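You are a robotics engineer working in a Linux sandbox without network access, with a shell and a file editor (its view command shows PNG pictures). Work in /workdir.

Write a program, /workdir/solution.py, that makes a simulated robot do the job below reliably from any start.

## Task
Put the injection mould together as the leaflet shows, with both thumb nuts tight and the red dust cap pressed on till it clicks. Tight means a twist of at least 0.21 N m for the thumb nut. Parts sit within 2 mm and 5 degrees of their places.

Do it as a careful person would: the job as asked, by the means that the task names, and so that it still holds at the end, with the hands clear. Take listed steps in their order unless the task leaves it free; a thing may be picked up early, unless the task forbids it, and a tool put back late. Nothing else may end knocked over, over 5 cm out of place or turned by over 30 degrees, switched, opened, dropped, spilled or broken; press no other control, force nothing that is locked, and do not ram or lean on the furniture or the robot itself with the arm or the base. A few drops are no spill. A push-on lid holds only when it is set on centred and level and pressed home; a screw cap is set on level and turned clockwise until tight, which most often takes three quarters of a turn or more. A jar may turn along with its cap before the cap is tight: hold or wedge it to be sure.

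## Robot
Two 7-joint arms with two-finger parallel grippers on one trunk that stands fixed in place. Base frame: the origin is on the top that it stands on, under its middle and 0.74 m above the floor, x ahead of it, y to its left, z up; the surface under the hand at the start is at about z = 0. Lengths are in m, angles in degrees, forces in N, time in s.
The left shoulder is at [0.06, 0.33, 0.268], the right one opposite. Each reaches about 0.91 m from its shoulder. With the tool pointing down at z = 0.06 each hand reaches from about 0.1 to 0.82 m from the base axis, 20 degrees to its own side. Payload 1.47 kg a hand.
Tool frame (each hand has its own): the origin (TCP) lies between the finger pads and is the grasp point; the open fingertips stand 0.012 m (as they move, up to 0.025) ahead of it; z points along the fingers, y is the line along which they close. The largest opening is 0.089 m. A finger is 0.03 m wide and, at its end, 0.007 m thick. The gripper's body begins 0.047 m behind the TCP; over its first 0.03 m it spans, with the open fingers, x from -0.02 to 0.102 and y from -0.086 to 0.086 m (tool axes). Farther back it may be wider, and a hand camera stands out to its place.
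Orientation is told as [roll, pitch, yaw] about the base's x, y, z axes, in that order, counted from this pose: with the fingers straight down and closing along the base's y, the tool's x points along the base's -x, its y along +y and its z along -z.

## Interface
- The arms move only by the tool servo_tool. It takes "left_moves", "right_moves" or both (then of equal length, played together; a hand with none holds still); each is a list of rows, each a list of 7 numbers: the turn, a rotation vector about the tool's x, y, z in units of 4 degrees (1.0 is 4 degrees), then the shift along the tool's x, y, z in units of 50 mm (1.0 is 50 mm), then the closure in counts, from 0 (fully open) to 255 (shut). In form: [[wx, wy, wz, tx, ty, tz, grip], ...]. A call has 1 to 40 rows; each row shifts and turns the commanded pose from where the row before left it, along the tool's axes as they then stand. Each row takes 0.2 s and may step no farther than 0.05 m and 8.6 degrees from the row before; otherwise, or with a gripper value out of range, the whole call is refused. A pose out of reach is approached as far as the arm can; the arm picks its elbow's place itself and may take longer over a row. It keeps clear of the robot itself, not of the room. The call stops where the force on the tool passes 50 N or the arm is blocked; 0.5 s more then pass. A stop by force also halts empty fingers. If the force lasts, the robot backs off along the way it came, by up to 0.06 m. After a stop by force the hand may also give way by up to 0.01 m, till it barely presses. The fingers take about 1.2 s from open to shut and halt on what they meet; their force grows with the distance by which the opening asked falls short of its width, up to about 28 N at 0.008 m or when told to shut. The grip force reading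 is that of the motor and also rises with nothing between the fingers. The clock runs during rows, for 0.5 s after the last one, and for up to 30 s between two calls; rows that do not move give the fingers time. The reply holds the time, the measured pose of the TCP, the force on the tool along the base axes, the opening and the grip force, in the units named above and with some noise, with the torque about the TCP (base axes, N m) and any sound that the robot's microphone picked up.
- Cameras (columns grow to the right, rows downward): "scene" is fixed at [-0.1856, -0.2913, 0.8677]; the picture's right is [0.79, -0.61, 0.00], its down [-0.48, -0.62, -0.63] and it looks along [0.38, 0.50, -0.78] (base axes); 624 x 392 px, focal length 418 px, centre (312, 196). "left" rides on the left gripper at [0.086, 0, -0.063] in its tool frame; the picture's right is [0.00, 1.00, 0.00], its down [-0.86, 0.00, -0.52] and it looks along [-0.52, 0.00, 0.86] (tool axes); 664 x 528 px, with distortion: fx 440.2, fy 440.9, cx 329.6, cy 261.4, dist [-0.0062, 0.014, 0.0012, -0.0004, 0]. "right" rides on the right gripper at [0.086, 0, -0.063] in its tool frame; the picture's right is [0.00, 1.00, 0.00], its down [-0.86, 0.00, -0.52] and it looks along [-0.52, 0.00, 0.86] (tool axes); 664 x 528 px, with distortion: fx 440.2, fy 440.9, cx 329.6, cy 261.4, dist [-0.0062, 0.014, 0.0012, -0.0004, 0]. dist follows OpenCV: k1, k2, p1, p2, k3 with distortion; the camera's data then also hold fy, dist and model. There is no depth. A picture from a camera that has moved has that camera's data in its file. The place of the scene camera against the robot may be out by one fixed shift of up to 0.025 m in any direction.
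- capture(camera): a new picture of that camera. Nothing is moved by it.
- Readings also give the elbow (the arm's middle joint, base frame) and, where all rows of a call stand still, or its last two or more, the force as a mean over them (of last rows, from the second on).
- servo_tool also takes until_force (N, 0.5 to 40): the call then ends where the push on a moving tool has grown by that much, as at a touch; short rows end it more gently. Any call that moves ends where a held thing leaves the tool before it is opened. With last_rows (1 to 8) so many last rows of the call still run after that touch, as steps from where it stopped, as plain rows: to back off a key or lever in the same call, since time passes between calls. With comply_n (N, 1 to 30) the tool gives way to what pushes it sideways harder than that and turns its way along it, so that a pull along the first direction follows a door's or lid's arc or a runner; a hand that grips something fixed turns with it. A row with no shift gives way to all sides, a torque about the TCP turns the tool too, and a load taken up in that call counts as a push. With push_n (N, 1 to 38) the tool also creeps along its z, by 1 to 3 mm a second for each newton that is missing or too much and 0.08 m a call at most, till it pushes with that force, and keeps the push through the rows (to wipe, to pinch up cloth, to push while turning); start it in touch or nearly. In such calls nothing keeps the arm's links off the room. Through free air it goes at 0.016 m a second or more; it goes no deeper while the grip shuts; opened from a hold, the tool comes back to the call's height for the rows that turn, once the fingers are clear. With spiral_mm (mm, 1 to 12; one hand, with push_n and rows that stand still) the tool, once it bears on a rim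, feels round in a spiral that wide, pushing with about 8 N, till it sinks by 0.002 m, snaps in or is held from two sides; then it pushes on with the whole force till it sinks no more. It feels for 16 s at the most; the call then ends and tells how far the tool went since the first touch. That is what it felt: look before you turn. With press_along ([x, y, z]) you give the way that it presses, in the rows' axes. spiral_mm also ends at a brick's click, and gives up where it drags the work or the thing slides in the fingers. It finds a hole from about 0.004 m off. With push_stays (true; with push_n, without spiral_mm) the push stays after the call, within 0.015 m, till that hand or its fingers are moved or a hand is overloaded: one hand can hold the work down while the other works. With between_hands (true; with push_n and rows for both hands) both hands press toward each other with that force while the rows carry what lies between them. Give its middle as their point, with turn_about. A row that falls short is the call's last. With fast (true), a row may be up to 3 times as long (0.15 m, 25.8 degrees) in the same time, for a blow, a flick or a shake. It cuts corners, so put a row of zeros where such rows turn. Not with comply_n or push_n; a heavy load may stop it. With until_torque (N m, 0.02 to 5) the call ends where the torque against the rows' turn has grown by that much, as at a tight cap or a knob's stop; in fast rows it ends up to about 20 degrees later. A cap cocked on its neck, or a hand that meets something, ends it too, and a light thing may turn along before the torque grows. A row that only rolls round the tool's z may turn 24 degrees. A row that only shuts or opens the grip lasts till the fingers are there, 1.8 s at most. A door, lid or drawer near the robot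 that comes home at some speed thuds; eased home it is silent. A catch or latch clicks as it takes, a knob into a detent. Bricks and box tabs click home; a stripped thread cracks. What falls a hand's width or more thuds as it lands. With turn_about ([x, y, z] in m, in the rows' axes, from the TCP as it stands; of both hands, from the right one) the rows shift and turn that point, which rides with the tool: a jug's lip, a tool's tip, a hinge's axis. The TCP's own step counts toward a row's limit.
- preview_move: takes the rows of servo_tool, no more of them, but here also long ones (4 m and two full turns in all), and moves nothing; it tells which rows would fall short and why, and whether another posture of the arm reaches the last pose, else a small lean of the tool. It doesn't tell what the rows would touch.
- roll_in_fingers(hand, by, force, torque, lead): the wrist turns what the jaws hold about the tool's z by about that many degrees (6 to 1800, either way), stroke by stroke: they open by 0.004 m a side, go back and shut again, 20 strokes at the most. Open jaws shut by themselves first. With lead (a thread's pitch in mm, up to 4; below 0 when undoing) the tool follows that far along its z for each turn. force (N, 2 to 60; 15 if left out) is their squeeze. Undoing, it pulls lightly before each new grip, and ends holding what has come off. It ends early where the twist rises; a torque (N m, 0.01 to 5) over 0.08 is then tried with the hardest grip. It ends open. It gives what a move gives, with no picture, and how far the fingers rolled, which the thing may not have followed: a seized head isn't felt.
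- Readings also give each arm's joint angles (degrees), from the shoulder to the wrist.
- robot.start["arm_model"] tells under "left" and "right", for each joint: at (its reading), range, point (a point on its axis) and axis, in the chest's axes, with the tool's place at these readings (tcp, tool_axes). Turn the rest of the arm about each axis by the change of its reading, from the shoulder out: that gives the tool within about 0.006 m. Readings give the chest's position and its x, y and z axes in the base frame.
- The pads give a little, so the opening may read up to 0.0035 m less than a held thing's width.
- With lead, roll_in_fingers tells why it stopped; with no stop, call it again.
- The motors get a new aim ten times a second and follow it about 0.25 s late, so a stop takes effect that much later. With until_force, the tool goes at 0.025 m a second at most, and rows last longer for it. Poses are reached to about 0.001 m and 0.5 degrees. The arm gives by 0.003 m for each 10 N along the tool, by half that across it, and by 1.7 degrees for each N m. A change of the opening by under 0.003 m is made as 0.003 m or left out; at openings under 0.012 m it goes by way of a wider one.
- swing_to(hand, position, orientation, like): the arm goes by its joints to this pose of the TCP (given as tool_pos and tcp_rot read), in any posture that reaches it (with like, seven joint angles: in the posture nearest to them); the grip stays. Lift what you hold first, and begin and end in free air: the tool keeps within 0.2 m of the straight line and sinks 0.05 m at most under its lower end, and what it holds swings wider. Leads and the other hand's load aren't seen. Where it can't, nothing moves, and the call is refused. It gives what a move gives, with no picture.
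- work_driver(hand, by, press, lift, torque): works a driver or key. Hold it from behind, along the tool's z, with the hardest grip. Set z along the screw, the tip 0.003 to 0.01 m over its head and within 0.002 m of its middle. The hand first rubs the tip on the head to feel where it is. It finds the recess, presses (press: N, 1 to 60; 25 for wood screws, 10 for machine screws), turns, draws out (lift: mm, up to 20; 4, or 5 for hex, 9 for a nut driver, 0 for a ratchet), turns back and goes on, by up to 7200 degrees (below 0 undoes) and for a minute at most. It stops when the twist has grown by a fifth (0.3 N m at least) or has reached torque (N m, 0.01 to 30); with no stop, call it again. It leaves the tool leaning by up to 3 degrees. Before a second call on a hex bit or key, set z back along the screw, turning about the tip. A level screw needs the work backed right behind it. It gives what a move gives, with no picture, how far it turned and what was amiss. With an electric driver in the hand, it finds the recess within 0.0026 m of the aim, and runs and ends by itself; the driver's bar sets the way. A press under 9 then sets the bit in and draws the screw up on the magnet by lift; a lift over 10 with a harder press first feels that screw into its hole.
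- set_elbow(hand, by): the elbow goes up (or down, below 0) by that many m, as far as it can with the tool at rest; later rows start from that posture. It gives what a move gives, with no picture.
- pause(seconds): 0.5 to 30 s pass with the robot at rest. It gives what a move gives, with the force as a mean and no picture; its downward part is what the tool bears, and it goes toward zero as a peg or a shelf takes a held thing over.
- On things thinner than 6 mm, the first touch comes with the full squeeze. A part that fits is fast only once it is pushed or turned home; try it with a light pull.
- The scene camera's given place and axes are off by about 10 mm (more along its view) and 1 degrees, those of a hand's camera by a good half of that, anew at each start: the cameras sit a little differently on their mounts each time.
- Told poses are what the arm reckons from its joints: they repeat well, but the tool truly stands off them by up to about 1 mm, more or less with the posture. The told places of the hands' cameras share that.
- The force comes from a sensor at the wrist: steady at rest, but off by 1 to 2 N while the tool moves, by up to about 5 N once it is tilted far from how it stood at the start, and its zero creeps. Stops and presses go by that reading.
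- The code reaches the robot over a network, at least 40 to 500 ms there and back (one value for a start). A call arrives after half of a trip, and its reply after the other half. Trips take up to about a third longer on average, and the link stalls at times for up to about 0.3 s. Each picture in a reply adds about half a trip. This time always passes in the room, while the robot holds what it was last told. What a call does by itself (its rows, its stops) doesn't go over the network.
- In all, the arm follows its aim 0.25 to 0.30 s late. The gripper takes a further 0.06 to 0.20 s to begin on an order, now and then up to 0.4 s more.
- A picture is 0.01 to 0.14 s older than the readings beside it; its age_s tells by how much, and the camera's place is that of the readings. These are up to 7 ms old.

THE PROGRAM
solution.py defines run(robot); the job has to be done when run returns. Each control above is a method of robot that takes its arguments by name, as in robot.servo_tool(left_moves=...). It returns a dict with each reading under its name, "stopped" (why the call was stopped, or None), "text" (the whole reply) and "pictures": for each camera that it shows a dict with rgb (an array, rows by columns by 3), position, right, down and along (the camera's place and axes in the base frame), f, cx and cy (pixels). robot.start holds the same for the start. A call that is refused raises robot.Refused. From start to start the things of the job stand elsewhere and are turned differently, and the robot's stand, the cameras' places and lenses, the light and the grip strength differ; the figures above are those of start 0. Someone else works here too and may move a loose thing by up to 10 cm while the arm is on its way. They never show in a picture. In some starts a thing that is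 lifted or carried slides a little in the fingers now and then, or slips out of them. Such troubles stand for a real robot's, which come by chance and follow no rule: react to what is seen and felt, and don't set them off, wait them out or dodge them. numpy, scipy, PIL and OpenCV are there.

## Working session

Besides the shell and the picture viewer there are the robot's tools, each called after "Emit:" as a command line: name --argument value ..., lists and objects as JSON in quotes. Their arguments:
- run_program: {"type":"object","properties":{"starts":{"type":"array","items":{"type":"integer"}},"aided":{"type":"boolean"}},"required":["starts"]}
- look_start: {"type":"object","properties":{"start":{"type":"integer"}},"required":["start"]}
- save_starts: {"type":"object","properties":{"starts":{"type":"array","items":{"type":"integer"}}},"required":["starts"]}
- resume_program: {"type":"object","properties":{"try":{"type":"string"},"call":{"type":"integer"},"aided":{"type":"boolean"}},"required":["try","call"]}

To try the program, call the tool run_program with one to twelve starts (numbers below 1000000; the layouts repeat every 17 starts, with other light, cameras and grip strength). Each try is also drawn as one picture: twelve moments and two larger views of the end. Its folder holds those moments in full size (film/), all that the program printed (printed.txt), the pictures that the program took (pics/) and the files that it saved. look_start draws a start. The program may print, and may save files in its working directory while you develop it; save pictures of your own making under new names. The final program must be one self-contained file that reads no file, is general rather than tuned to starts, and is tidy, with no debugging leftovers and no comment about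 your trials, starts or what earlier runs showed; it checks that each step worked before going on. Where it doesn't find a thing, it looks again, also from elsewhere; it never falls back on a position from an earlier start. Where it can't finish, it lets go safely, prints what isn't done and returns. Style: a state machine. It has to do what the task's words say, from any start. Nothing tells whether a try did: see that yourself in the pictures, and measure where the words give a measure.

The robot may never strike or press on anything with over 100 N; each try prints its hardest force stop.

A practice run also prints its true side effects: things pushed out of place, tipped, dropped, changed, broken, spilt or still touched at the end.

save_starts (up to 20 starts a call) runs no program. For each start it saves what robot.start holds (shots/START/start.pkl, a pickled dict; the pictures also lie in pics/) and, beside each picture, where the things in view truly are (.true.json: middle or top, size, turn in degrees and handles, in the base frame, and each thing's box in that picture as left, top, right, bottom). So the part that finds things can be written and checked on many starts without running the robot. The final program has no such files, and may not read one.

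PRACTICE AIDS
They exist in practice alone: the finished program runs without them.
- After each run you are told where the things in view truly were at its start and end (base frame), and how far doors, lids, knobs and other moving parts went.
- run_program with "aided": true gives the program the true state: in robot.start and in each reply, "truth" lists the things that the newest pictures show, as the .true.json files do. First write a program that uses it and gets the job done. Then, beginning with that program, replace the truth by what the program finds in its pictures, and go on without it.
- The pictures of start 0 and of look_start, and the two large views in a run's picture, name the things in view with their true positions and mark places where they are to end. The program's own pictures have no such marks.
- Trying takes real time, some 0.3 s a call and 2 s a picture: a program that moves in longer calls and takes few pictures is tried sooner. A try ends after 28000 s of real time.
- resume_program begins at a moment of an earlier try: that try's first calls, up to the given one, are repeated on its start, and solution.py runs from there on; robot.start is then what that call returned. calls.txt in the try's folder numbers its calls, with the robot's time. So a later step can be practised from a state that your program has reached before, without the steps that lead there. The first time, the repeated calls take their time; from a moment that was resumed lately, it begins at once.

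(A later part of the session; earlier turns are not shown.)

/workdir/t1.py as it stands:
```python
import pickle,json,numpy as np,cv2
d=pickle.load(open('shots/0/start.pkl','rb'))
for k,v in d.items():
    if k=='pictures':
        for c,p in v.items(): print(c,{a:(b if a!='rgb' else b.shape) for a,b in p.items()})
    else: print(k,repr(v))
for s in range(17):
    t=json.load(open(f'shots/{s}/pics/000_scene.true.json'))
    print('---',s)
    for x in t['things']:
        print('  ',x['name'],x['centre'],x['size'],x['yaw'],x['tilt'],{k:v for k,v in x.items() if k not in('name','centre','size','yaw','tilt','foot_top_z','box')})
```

View /workdir/tmp/sc0.png

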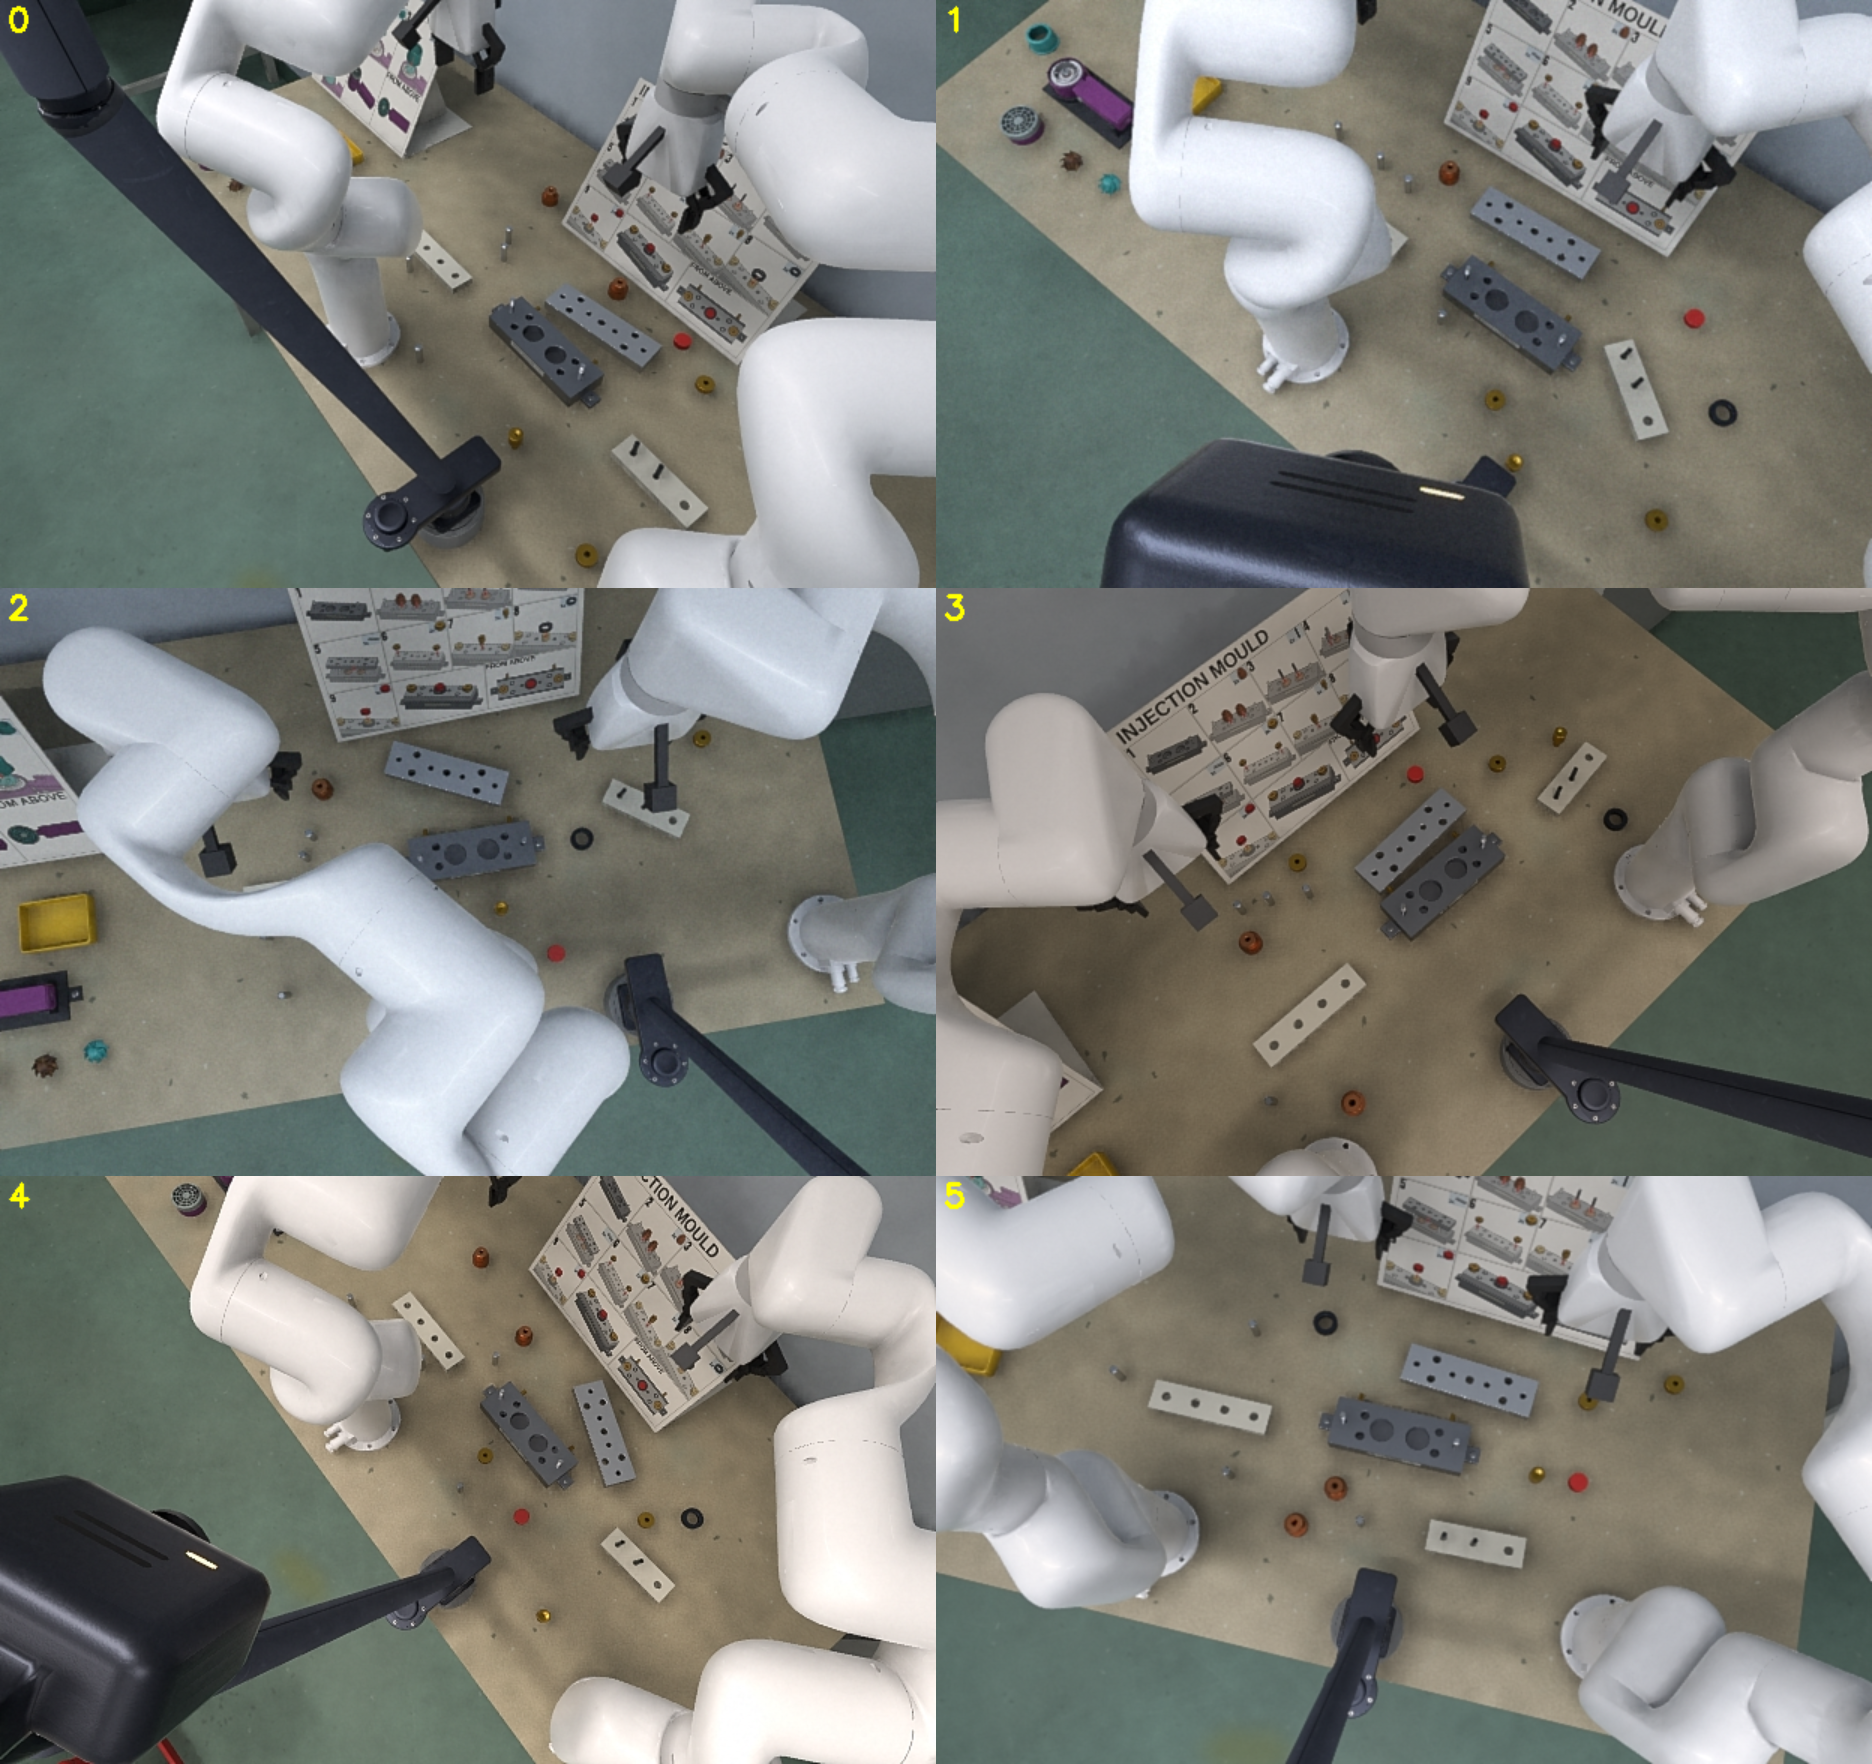

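View /workdir/tmp/a.png

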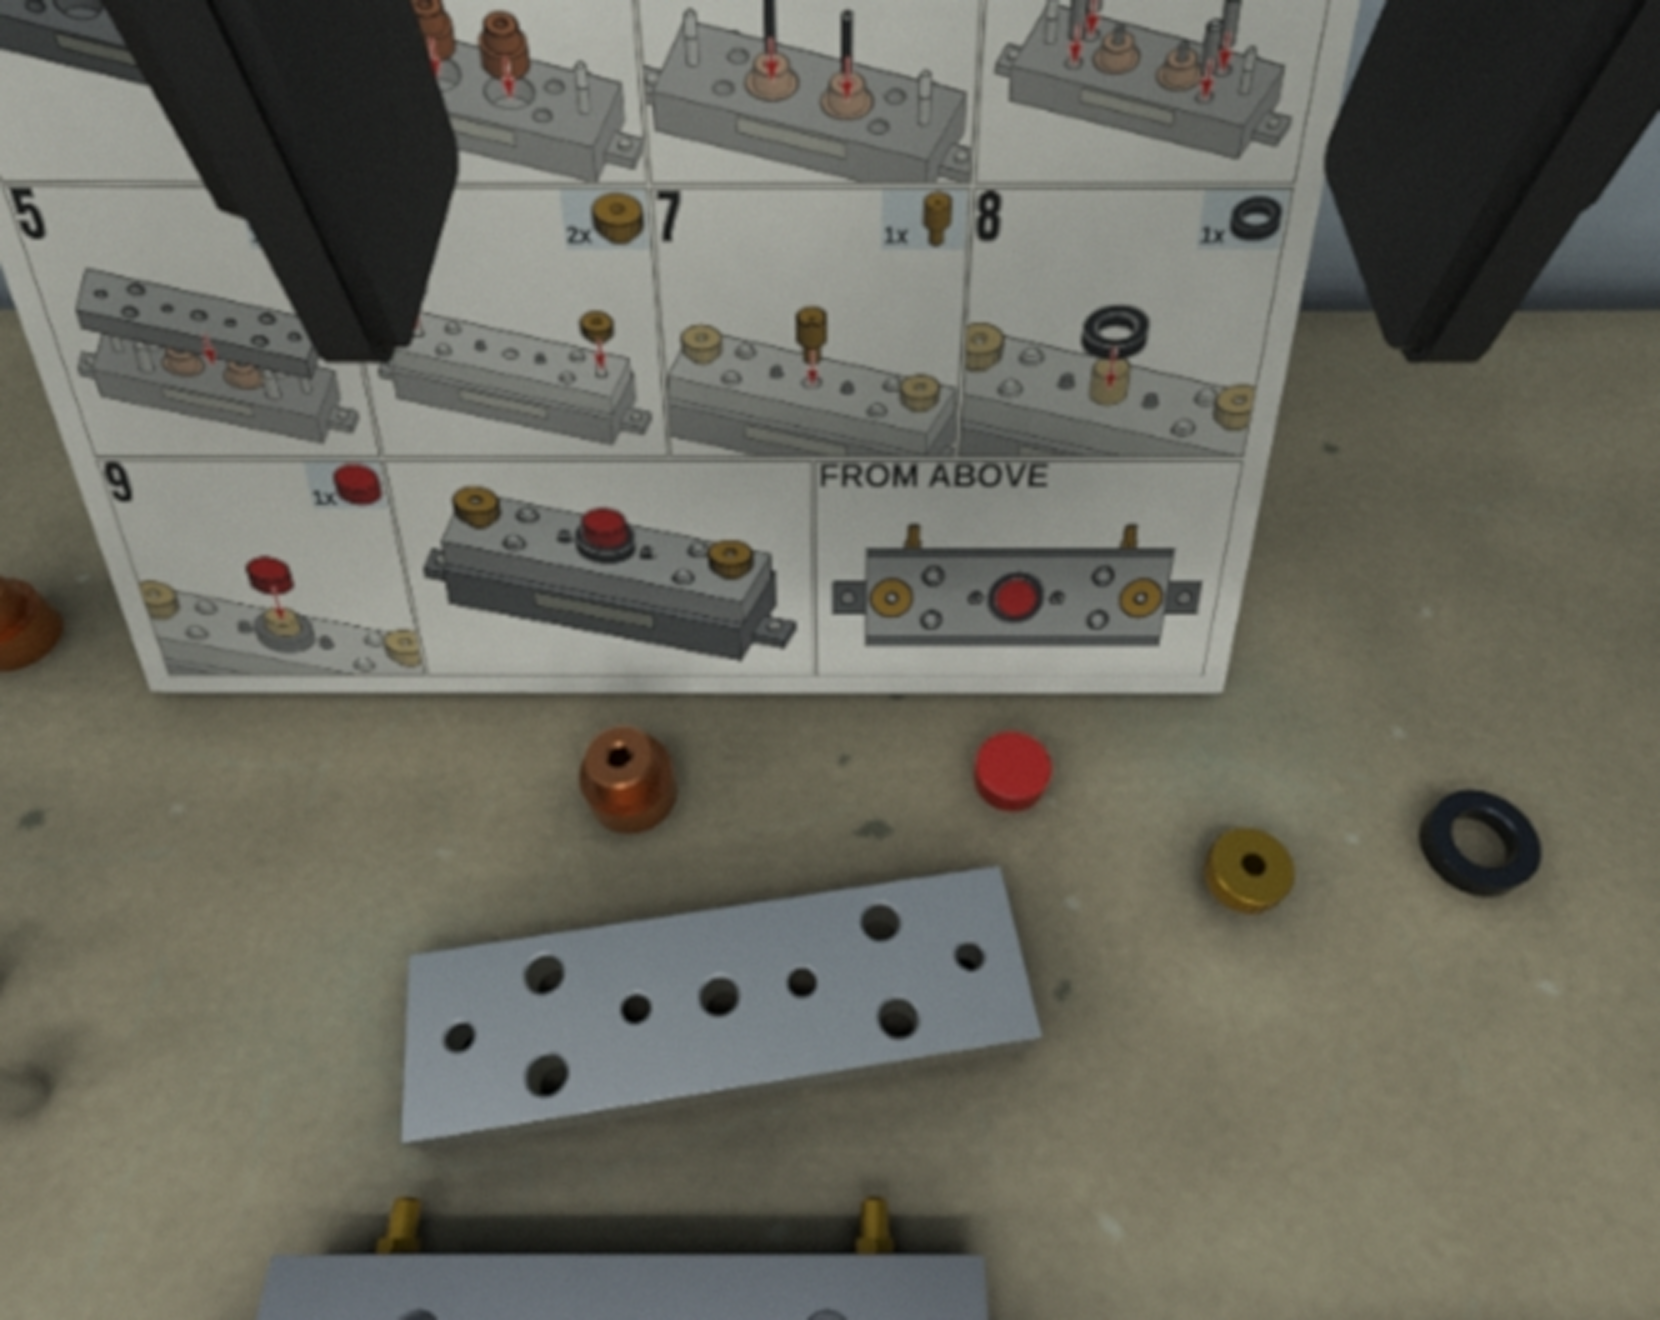

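View /workdir/tmp/sc1.png

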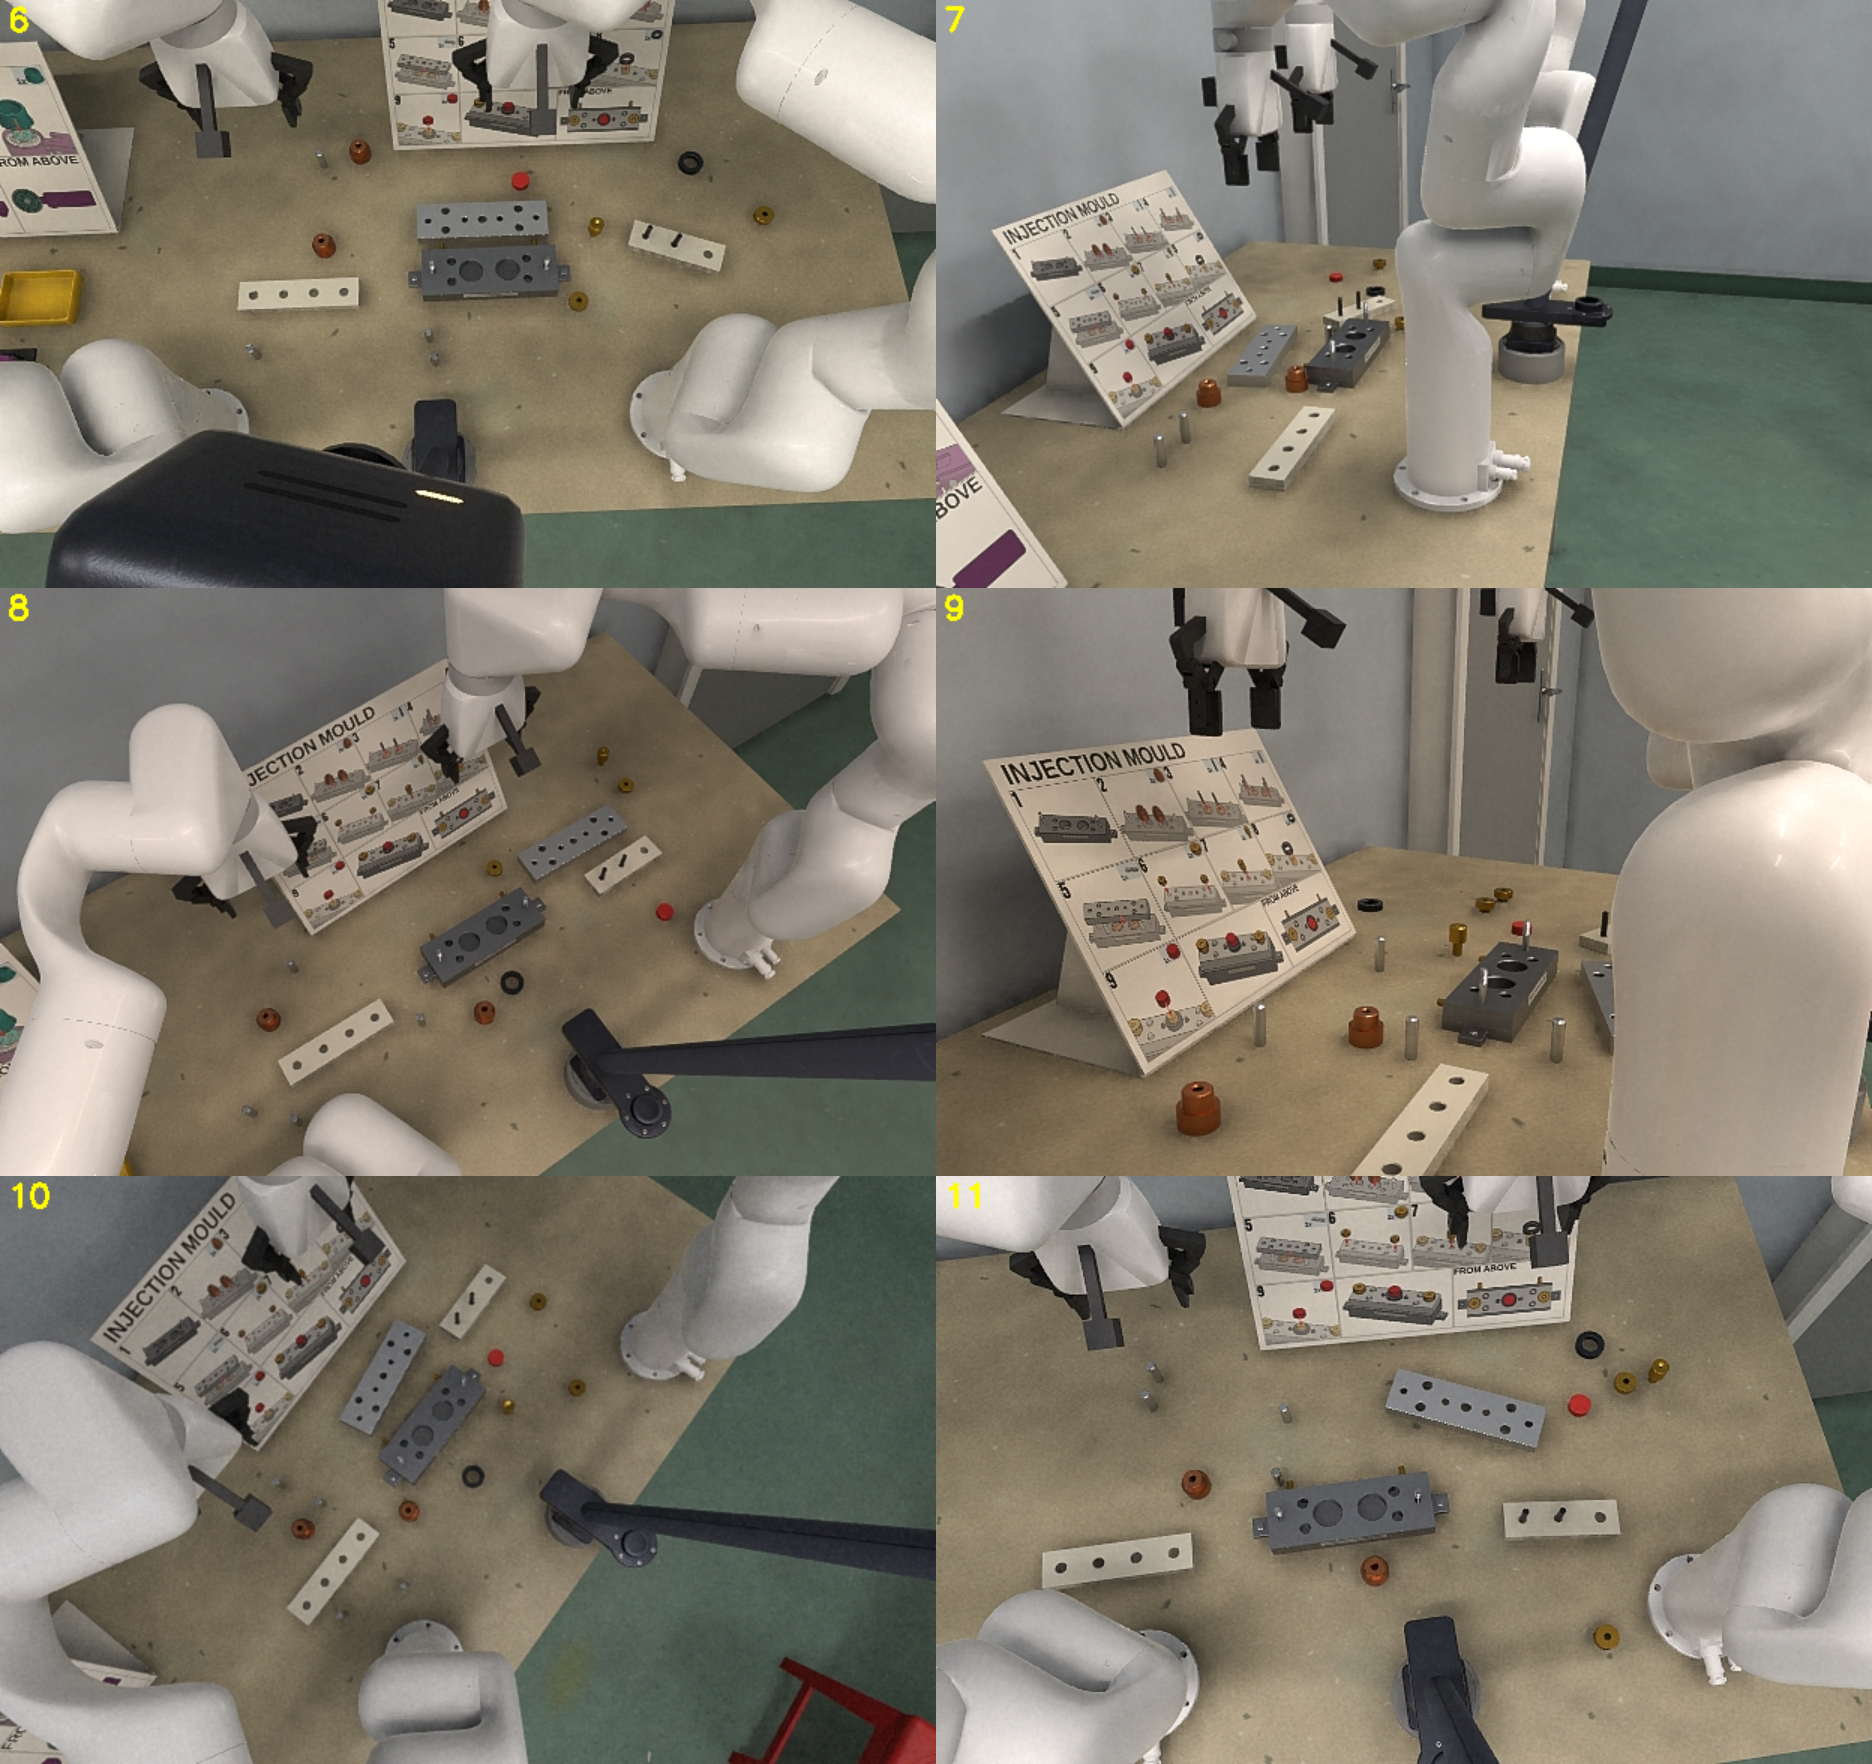

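View /workdir/tmp/sc2.png

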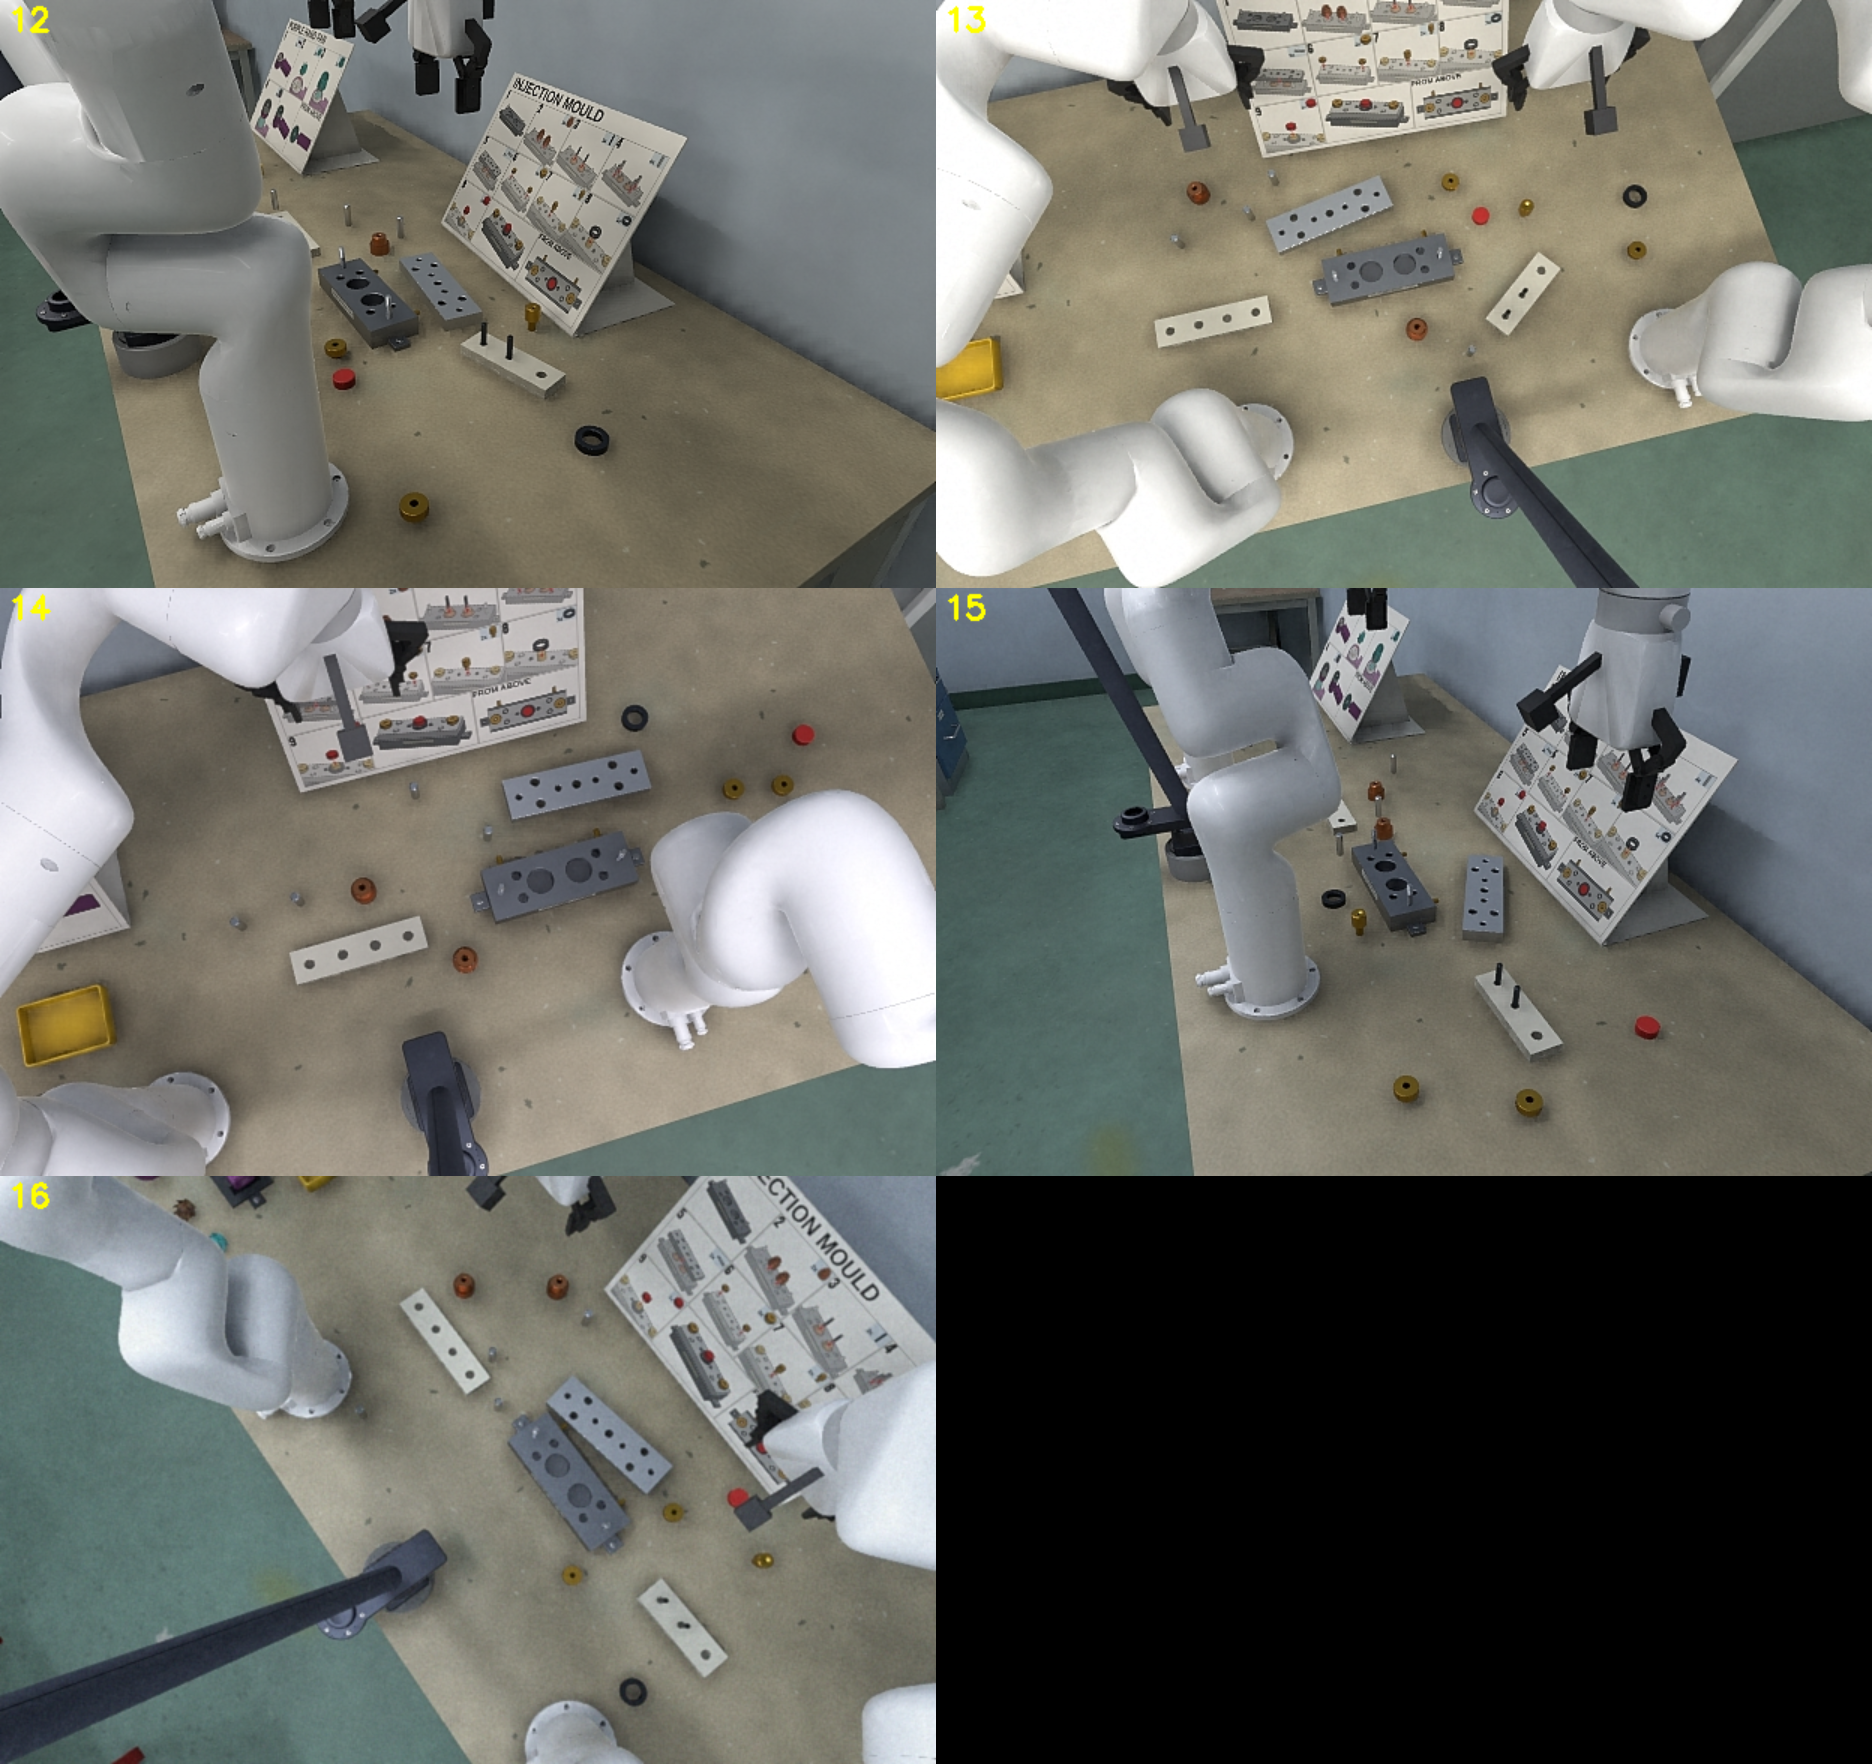

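```bash
cd /workdir; cat > solution.py <<'E'
import numpy as np, time, os, pickle, sys
from scipy.spatial.transform import Rotation as Rot
R0=np.diag([-1.,1,-1])
def rmat(rpy): return Rot.from_euler('xyz',rpy,degrees=True).as_matrix()@R0
def run(robot):
    print(os.getcwd(), os.listdir('.'), os.path.exists('/workdir/t1.py'), sys.version)
    print([a for a in dir(robot) if not a.startswith('_')])
    st=robot.start
    print(st.get('truth'))
    last=[st]
    def go(h,p,rpy,grip=0,**kw):
        r=last[0]
        p0=np.array(r[h+'_tool_pos']);Ra=rmat(r[h+'_tcp_rot']);Rb=rmat(rpy)
        w=Rot.from_matrix(Ra.T@Rb).as_rotvec()
        n=int(max(1,np.ceil(np.linalg.norm(np.array(p)-p0)/0.03),np.ceil(np.degrees(np.linalg.norm(w))/8)))
        rows=[];R=Ra
        for i in range(n):
            t=R.T@(np.array(p)-p0)/n
            rows.append(list(np.degrees(w/n)/4)+list(t/0.05)+[grip]);R=R@Rot.from_rotvec(w/n).as_matrix()
        rows=[[float(v) for v in x] for x in rows]
        pv=robot.preview_move(**{h+'_moves':rows})
        print('PREVIEW',pv)
        t0=time.time()
        r=robot.servo_tool(**{h+'_moves':rows},**kw);last[0]=r
        print('GO',h,p,rpy,time.time()-t0,list(r['pictures']),r['text'],[k for k in r])
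        return r
    def cap(c):
        t0=time.time()
        r=robot.capture(camera=c)
        print('CAP',time.time()-t0,r['text'],[k for k in r]); 
        return r
    go('right',[0.40,0.12,0.30],[0,-25,0]);cap('right')
    go('right',[0.44,0.12,0.22],[0,-25,0]);cap('right')
    go('right',[0.29,0.12,0.16],[0,0,0]);r=cap('right');print(r.get('truth'))
    go('right',[0.27,0.12,0.10],[0,0,0]);cap('right')
    go('right',[0.33,0.12,0.12],[0,25,0]);cap('right')
    go('right',[0.27,0.16,0.075],[0,0,0]);cap('right')
    go('right',[0.27,0.05,0.15],[0,0,0]);cap('right')
    go('right',[0.27,-0.12,0.15],[0,0,0]);cap('right')
    go('right',[0.27,-0.12,0.08],[0,0,0],grip=200);cap('right')
    go('right',[0.44,-0.1,0.06],[0,0,0],grip=128);cap('right')
    go('right',[0.44,-0.1,0.16],[0,0,0],grip=255);cap('right')
    r=robot.pause(seconds=1);print(r['text'])
    cap('right')
    cap('scene')
E
```

```text
(no output)
```

Emit:
run_program --starts '[0]' --aided true

```text
start 0: the program ran to its end; ended at 30 s after 36 calls; force stops 0; side effects: none; picture: runs/002_start0/film.png
truly, at the start (base frame, m): guide pillar middle [0.208, 0.408, 0.021], turned 39.0 degrees; guide pillar middle [0.398, 0.354, 0.021], turned 14.0 degrees; guide pillar middle [0.363, 0.325, 0.021], turned -121.0 degrees; guide pillar middle [0.111, 0.232, 0.021], turned 127.0 degrees; core insert middle [0.471, 0.138, 0.016], turned 174.0 degrees; core pin middle [0.26, -0.097, 0.027], turned -90.0 degrees; core insert middle [0.54, 0.395, 0.016], turned 74.0 degrees; core pin middle [0.26, -0.141, 0.027], turned -90.0 degrees; cavity plate middle [0.391, 0.099, 0.01], turned -81.0 degrees; sprue bush middle [0.137, 0.021, 0.02], turned -2.0 degrees; locating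 ring middle [0.45, -0.172, 0.005], turned 39.0 degrees; dust cap middle [0.478, -0.004, 0.006], turned -84.0 degrees; thumb nut middle [0.108, -0.16, 0.009], turned -108.0 degrees; thumb nut middle [0.436, -0.083, 0.009], turned -143.0 degrees; mould leaflet middle [0.609, 0.12, 0.133], turned -90.0 degrees; pillar block middle [0.26, 0.405, 0.008], turned -90.0 degrees
truly, at the end (base frame, m): guide pillar middle [0.208, 0.408, 0.021], turned 39.0 degrees; guide pillar middle [0.398, 0.354, 0.021], turned 14.0 degrees; guide pillar middle [0.363, 0.325, 0.021], turned -121.0 degrees; guide pillar middle [0.111, 0.232, 0.021], turned 127.0 degrees; core insert middle [0.471, 0.138, 0.016], turned 174.0 degrees; core pin middle [0.26, -0.097, 0.027], turned -90.0 degrees; core insert middle [0.54, 0.395, 0.016], turned 74.0 degrees; core pin middle [0.26, -0.141, 0.027], turned -90.0 degrees; cavity plate middle [0.391, 0.099, 0.01], turned -81.0 degrees; sprue bush middle [0.137, 0.021, 0.02], turned -2.0 degrees; locating ring middle [0.45, -0.172, 0.005], turned 39.0 degrees; dust cap middle [0.478, -0.004, 0.006], turned -84.0 degrees; thumb nut middle [0.108, -0.16, 0.009], turned -108.0 degrees; thumb nut middle [0.436, -0.083, 0.009], turned -143.0 degrees; pin block middle [0.26, -0.145, 0.008], turned -90.0 degrees; mould leaflet middle [0.609, 0.12, 0.133], turned -90.0 degrees
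-0.145, 0.008], 'size': [0.14, 0.044, 0.016], 'yaw': -90.0, 'tilt': 0, 'foot_top_z': [0.0, 0.016]}, {'name': 'mould leaflet', 'centre': [0.609, 0.12, 0.133], 'size': [0.42, 0.193, 0.265], 'yaw': -90.0, 'tilt': 0, 'foot_top_z': [0.0, 0.265]}], 'pictures': {}}
GO right [0.44, -0.1, 0.16] [0, 0, 0] 0.4386463165283203 [] time_s: 26.4
left_tool_pos: [0.3291, 0.395, 0.3704]
left_tcp_rot: [-0.2, 0.1, 0.0]
left_contact_force: [0.0, 0.0, 0.1]
left_moment: [0.0, 0.0, 0.0]
left_opening: 0.0887
left_grip_force: 0.1
left_joint angles: [-51.8, -43.1, 23.0, 125.9, 15.7, 94.9, 146.8]
left_elbow: [-0.026, 0.188, 0.515]
right_tool_pos: [0.439, -0.1, 0.1603]
right_tcp_rot: [0.0, -0.2, -0.1]
right_contact_force: [0.1, 0.1, -0.5]
right_moment: [-0.01, 0.02, 0.0]
right_opening: 0.0
right_grip_force: 23.0
right_joint angles: [37.0, -0.2, -5.7, 129.1, -0.2, 51.0, -148.5]
right_elbow: [0.1038, -0.3029, 0.5611]
right joints allow a turn about the tool's z of: [320.0, -20.0]
chest position: [-0.0, 0.0001, 0.2681]
chest axes: [[1.0, -0.0001, 0.0], [0.0001, 1.0, 0.0], [0.0, 0.0, 1.0]] ['stopped', 'text', 'time_s', 'left_tool_pos', 'left_tcp_rot', 'left_contact_force', 'left_moment', 'left_opening', 'left_grip_force', 'left_joint angles', 'left_elbow', 'right_tool_pos', 'right_tcp_rot', 'right_contact_force', 'right_moment', 'right_opening', 'right_grip_force', 'right_joint angles', 'right_elbow', "right joints allow a turn about the tool's z of", 'chest position', 'chest axes', 'truth', 'pictures']
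CAP 0.6157805919647217 taken ['stopped', 'text', 'taken', 'truth', 'pictures']
time_s: 28.6
left_tool_pos: [0.3291, 0.395, 0.3704]
left_tcp_rot: [-0.2, 0.1, 0.0]
left_contact_force: [0.0, -0.1, 0.0]
left_mean force: [0.05, -0.04, 0.09]
left_moment: [0.01, 0.0, 0.01]
left_opening: 0.0887
left_grip_force: 0.2
left_joint angles: [-51.8, -43.1, 23.0, 125.9, 15.7, 94.9, 146.8]
left_elbow: [-0.026, 0.188, 0.515]
right_tool_pos: [0.4394, -0.1003, 0.1608]
right_tcp_rot: [0.0, -0.2, -0.1]
right_contact_force: [-0.2, 0.1, 0.0]
right_mean force: [-0.15, -0.03, -0.04]
right_moment: [-0.02, -0.03, 0.0]
right_opening: 0.0
right_grip_force: 22.6
right_joint angles: [37.0, -0.3, -5.8, 129.0, -0.1, 51.0, -148.6]
right_elbow: [0.104, -0.3038, 0.5611]
chest position: [-0.0, 0.0001, 0.2681]
chest axes: [[1.0, 0.0, 0.0], [0.0, 1.0, 0.0], [0.0, 0.0, 1.0]]
CAP 0.6026039123535156 taken ['stopped', 'text', 'taken', 'truth', 'pictures']
CAP 0.44890356063842773 taken ['stopped', 'text', 'taken', 'truth', 'pictures']
```

```bash
cd /workdir; ls -R runs/002_start0 | head -80; cat runs/002_start0/calls.txt | cut -c1-200; grep -v "^left_\|^chest" runs/002_start0/printed.txt | sed "s/'truth': .*//" | cut -c1-700 | head -90
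```

```text
runs/002_start0:
calls.txt
film
film.png
pics
printed.txt
solution.py

runs/002_start0/film:
00_0s.png
01_7s.png
02_7s.png
03_12s.png
04_12s.png
05_19s.png
06_19s.png
07_24s.png
08_24s.png
09_29s.png
10_29s.png
11_30s.png

runs/002_start0/pics:
000_left.json
000_left.png
000_right.json
000_right.png
000_scene.json
000_scene.png
003_right.json
003_right.png
006_right.json
006_right.png
010_right.json
010_right.png
013_right.json
013_right.png
016_right.json
016_right.png
020_right.json
020_right.png
023_right.json
023_right.png
027_right.json
027_right.png
030_right.json
030_right.png
034_right.json
034_right.png
037_right.json
037_right.png
039_right.json
039_right.png
040_scene.json
040_scene.png
1 0.2 s preview_move
2 1.8 s servo_tool
3 2.1 s capture
4 2.5 s preview_move
5 4.1 s servo_tool
6 4.4 s capture
7 4.8 s preview_move
8 6.8 s servo_tool
9 7.1 s capture
10 7.5 s preview_move
11 9.0 s servo_tool
12 9.2 s capture
13 9.7 s preview_move
14 11.4 s servo_tool
15 11.7 s capture
16 12.2 s preview_move
17 13.8 s servo_tool
18 14.0 s capture
19 14.4 s preview_move
20 16.3 s servo_tool
21 16.5 s capture
22 16.9 s preview_move
23 19.0 s servo_tool
24 19.3 s capture
25 19.7 s preview_move
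26 21.2 s servo_tool
27 21.5 s capture
28 21.9 s preview_move
29 24.1 s servo_tool
30 24.4 s capture
31 24.8 s preview_move
32 26.4 s servo_tool
33 26.7 s capture
34 28.6 s pause
35 28.9 s capture
36 29.3 s capture
/workdir/runs/002_start0 ['.link', 'solution.py', 'printed.txt', 'pics'] True 3.13.15 (main, Aug  5 2026, 12:25:43) [GCC 15.3.0]
['Refused', 'start']
[{'name': 'guide pillar', 'centre': [0.208, 0.408, 0.021], 'size': [0.012, 0.012, 0.042], 'yaw': 39.0, 'tilt': 0, 'foot_top_z': [0.0, 0.042]}, {'name': 'guide pillar', 'centre': [0.398, 0.354, 0.021], 'size': [0.012, 0.012, 0.042], 'yaw': 14.0, 'tilt': 0, 'foot_top_z': [0.0, 0.042]}, {'name': 'guide pillar', 'centre': [0.363, 0.325, 0.021], 'size': [0.012, 0.012, 0.042], 'yaw': -121.0, 'tilt': 0, 'foot_top_z': [0.0, 0.042]}, {'name': 'guide pillar', 'centre': [0.111, 0.232, 0.021], 'size': [0.012, 0.012, 0.042], 'yaw': 127.0, 'tilt': 0, 'foot_top_z': [0.0, 0.042]}, {'name': 'core insert', 'centre': [0.471, 0.138, 0.016], 'size': [0.034, 0.034, 0.032], 'yaw': 174.0, 'tilt': 0, 'foot_top_z': [
PREVIEW {'stopped': None, 'text': 'every row is in reach', 'every row is in reach': '', 
GO right [0.4, 0.12, 0.3] [0, -25, 0] 0.46648311614990234 [] time_s: 1.8
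right_tool_pos: [0.4, 0.1198, 0.3013]
right_tcp_rot: [0.1, -24.8, 0.1]
right_contact_force: [0.1, 0.1, 0.3]
right_moment: [-0.01, 0.02, -0.02]
right_opening: 0.0887
right_grip_force: 0.1
right_joint angles: [52.8, 6.5, 8.2, 102.6, -25.8, 60.8, -108.6]
right_elbow: [0.1052, -0.2581, 0.553]
right joints allow a turn about the tool's z of: [280.0, -60.0]
CAP 0.6553125381469727 taken ['stopped', 'text', 'taken', 'truth', 'pictures']
PREVIEW {'stopped': None, 'text': 'every row is in reach', 'every row is in reach': '', 
GO right [0.44, 0.12, 0.22] [0, -25, 0] 0.43790292739868164 [] time_s: 4.1
right_tool_pos: [0.44, 0.1196, 0.2192]
right_tcp_rot: [-0.4, -25.2, 0.1]
right_contact_force: [0.1, -0.1, 0.1]
right_moment: [0.01, 0.01, 0.0]
right_opening: 0.0887
right_grip_force: 0.0
right_joint angles: [50.2, 14.0, 6.4, 106.3, -30.2, 49.5, -106.0]
right_elbow: [0.1331, -0.2331, 0.5402]
right joints allow a turn about the tool's z of: [290.0, -70.0]
CAP 0.650118350982666 taken ['stopped', 'text', 'taken', 'truth', 'pictures']
PREVIEW {'stopped': None, 'text': 'every row is in reach', 'every row is in reach': '', 
GO right [0.29, 0.12, 0.16] [0, 0, 0] 0.4899263381958008 [] time_s: 6.8
right_tool_pos: [0.2901, 0.12, 0.1597]
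right_tcp_rot: [0.3, 0.0, -0.2]
right_contact_force: [0.1, 0.0, 0.1]
right_moment: [0.01, 0.02, 0.0]
right_opening: 0.0887
right_grip_force: 0.0
right_joint angles: [48.2, 11.1, 15.5, 115.5, -3.6, 53.6, -114.3]
right_elbow: [0.1199, -0.2409, 0.5459]
right joints allow a turn about the tool's z of: [290.0, -60.0]
CAP 0.6500875949859619 taken ['stopped', 'text', 'taken', 'truth', 'pictures']
[{'name': 'guide pillar', 'centre': [0.208, 0.408, 0.021], 'size': [0.012, 0.012, 0.042], 'yaw': 39.0, 'tilt': 0, 'foot_top_z': [0.0, 0.042]}, {'name': 'guide pillar', 'centre': [0.398, 0.354, 0.021], 'size': [0.012, 0.012, 0.042], 'yaw': 14.0, 'tilt': 0, 'foot_top_z': [0.0, 0.042]}, {'name': 'guide pillar', 'centre': [0.363, 0.325, 0.021], 'size': [0.012, 0.012, 0.042], 'yaw': -121.0, 'tilt': 0, 'foot_top_z': [0.0, 0.042]}, {'name': 'guide pillar', 'centre': [0.111, 0.232, 0.021], 'size': [0.012, 0.012, 0.042], 'yaw': 127.0, 'tilt': 0, 'foot_top_z': [0.0, 0.042]}, {'name': 'core insert', 'centre': [0.471, 0.138, 0.016], 'size': [0.034, 0.034, 0.032], 'yaw': 174.0, 'tilt': 0, 'foot_top_z': [
PREVIEW {'stopped': None, 'text': 'every row is in reach', 'every row is in reach': '', 
GO right [0.27, 0.12, 0.1] [0, 0, 0] 0.40173768997192383 [] time_s: 9.0
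right_tool_pos: [0.27, 0.1209, 0.1006]
right_tcp_rot: [0.1, 0.1, 0.2]
right_contact_force: [0.0, -0.1, 0.0]
right_moment: [0.02, 0.01, 0.0]
right_opening: 0.0887
right_grip_force: 0.0
right_joint angles: [49.4, 15.5, 16.1, 120.6, -5.8, 44.6, -111.1]
right_elbow: [0.1309, -0.2241, 0.5371]
right joints allow a turn about the tool's z of: [300.0, -70.0]
CAP 0.5603153705596924 taken ['stopped', 'text', 'taken', 'truth', 'pictures']
PREVIEW {'stopped': None, 'text': 'every row is in reach', 'every row is in reach': '', 
GO right [0.33, 0.12, 0.12] [0, 25, 0] 0.4862020015716553 [] time_s: 11.4
right_tool_pos: [0.3298, 0.1192, 0.1202]
right_tcp_rot: [-0.2, 24.9, 0.1]
right_contact_force: [0.2, -0.1, 0.1]
right_moment: [0.02, 0.01, 0.01]
right_opening: 0.0887
right_grip_force: 0.1
right_joint angles: [38.6, 29.7, 15.2, 96.1, 12.7, 71.2, -133.1]
right_elbow: [0.1989, -0.2011, 0.4979]
right joints allow a turn about the tool's z of: [330.0, -80.0]
CAP 0.5818061828613281 taken ['stopped', 'text', 'taken', 'truth', 'pictures']
PREVIEW {'stopped': None, 'text': 'every row is in reach', 'every row is in reach': '', 
GO right [0.27, 0.16, 0.075] [0, 0, 0] 0.5221621990203857 [] time_s: 13.8
right_tool_pos: [0.2724, 0.1609, 0.0774]
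right_tcp_rot: [0.3, 0.0, -0.6]
right_contact_force: [3.2, 0.2, 3.6]
right_moment: [0.16, -0.05, -0.14]
right_opening: 0.0892
right_grip_force: 1.0
right_joint angles: [55.7, 23.8, 11.6, 112.6, -6.6, 43.9, -108.4]
right_elbow: [0.144, -0.1881, 0.5151]
right joints allow a turn about the tool's z of: [320.0, -100.0]
CAP 0.5977604389190674 taken ['stopped', 'text', 'taken', 'truth', 'pictures']
PREVIEW {'stopped': None, 'text': 'every row is in reach', 'every row is in reach': '', 
GO right [0.27, 0.05, 0.15] [0, 0, 0] 0.4484889507293701 [] time_s: 16.3
right_tool_pos: [0.2686, 0.05, 0.1477]
right_tcp_rot: [-0.4, -0.1, 0.4]
right_contact_force: [0.1, 0.3, 0.0]
right_moment: [-0.05, 0.02, -0.01]
right_opening: 0.0887
right_grip_force: 0.1
right_joint angles: [48.8, -0.5, 12.6, 131.6, -0.2, 49.3, -118.9]
right_elbow: [0.083, -0.2861, 0.562]
right joints allow a turn about the tool's z of: [290.0, -50.0]
CAP 0.6646819114685059 taken ['stopped', 'text', 'taken', 'truth', 'pictures']
PREVIEW {'stopped': None, 'text': 'every row is in reach', 'every row is in reach': '', 
GO right [0.27, -0.12, 0.15] [0, 0, 0] 0.4783446788787842 [] time_s: 19.0
```

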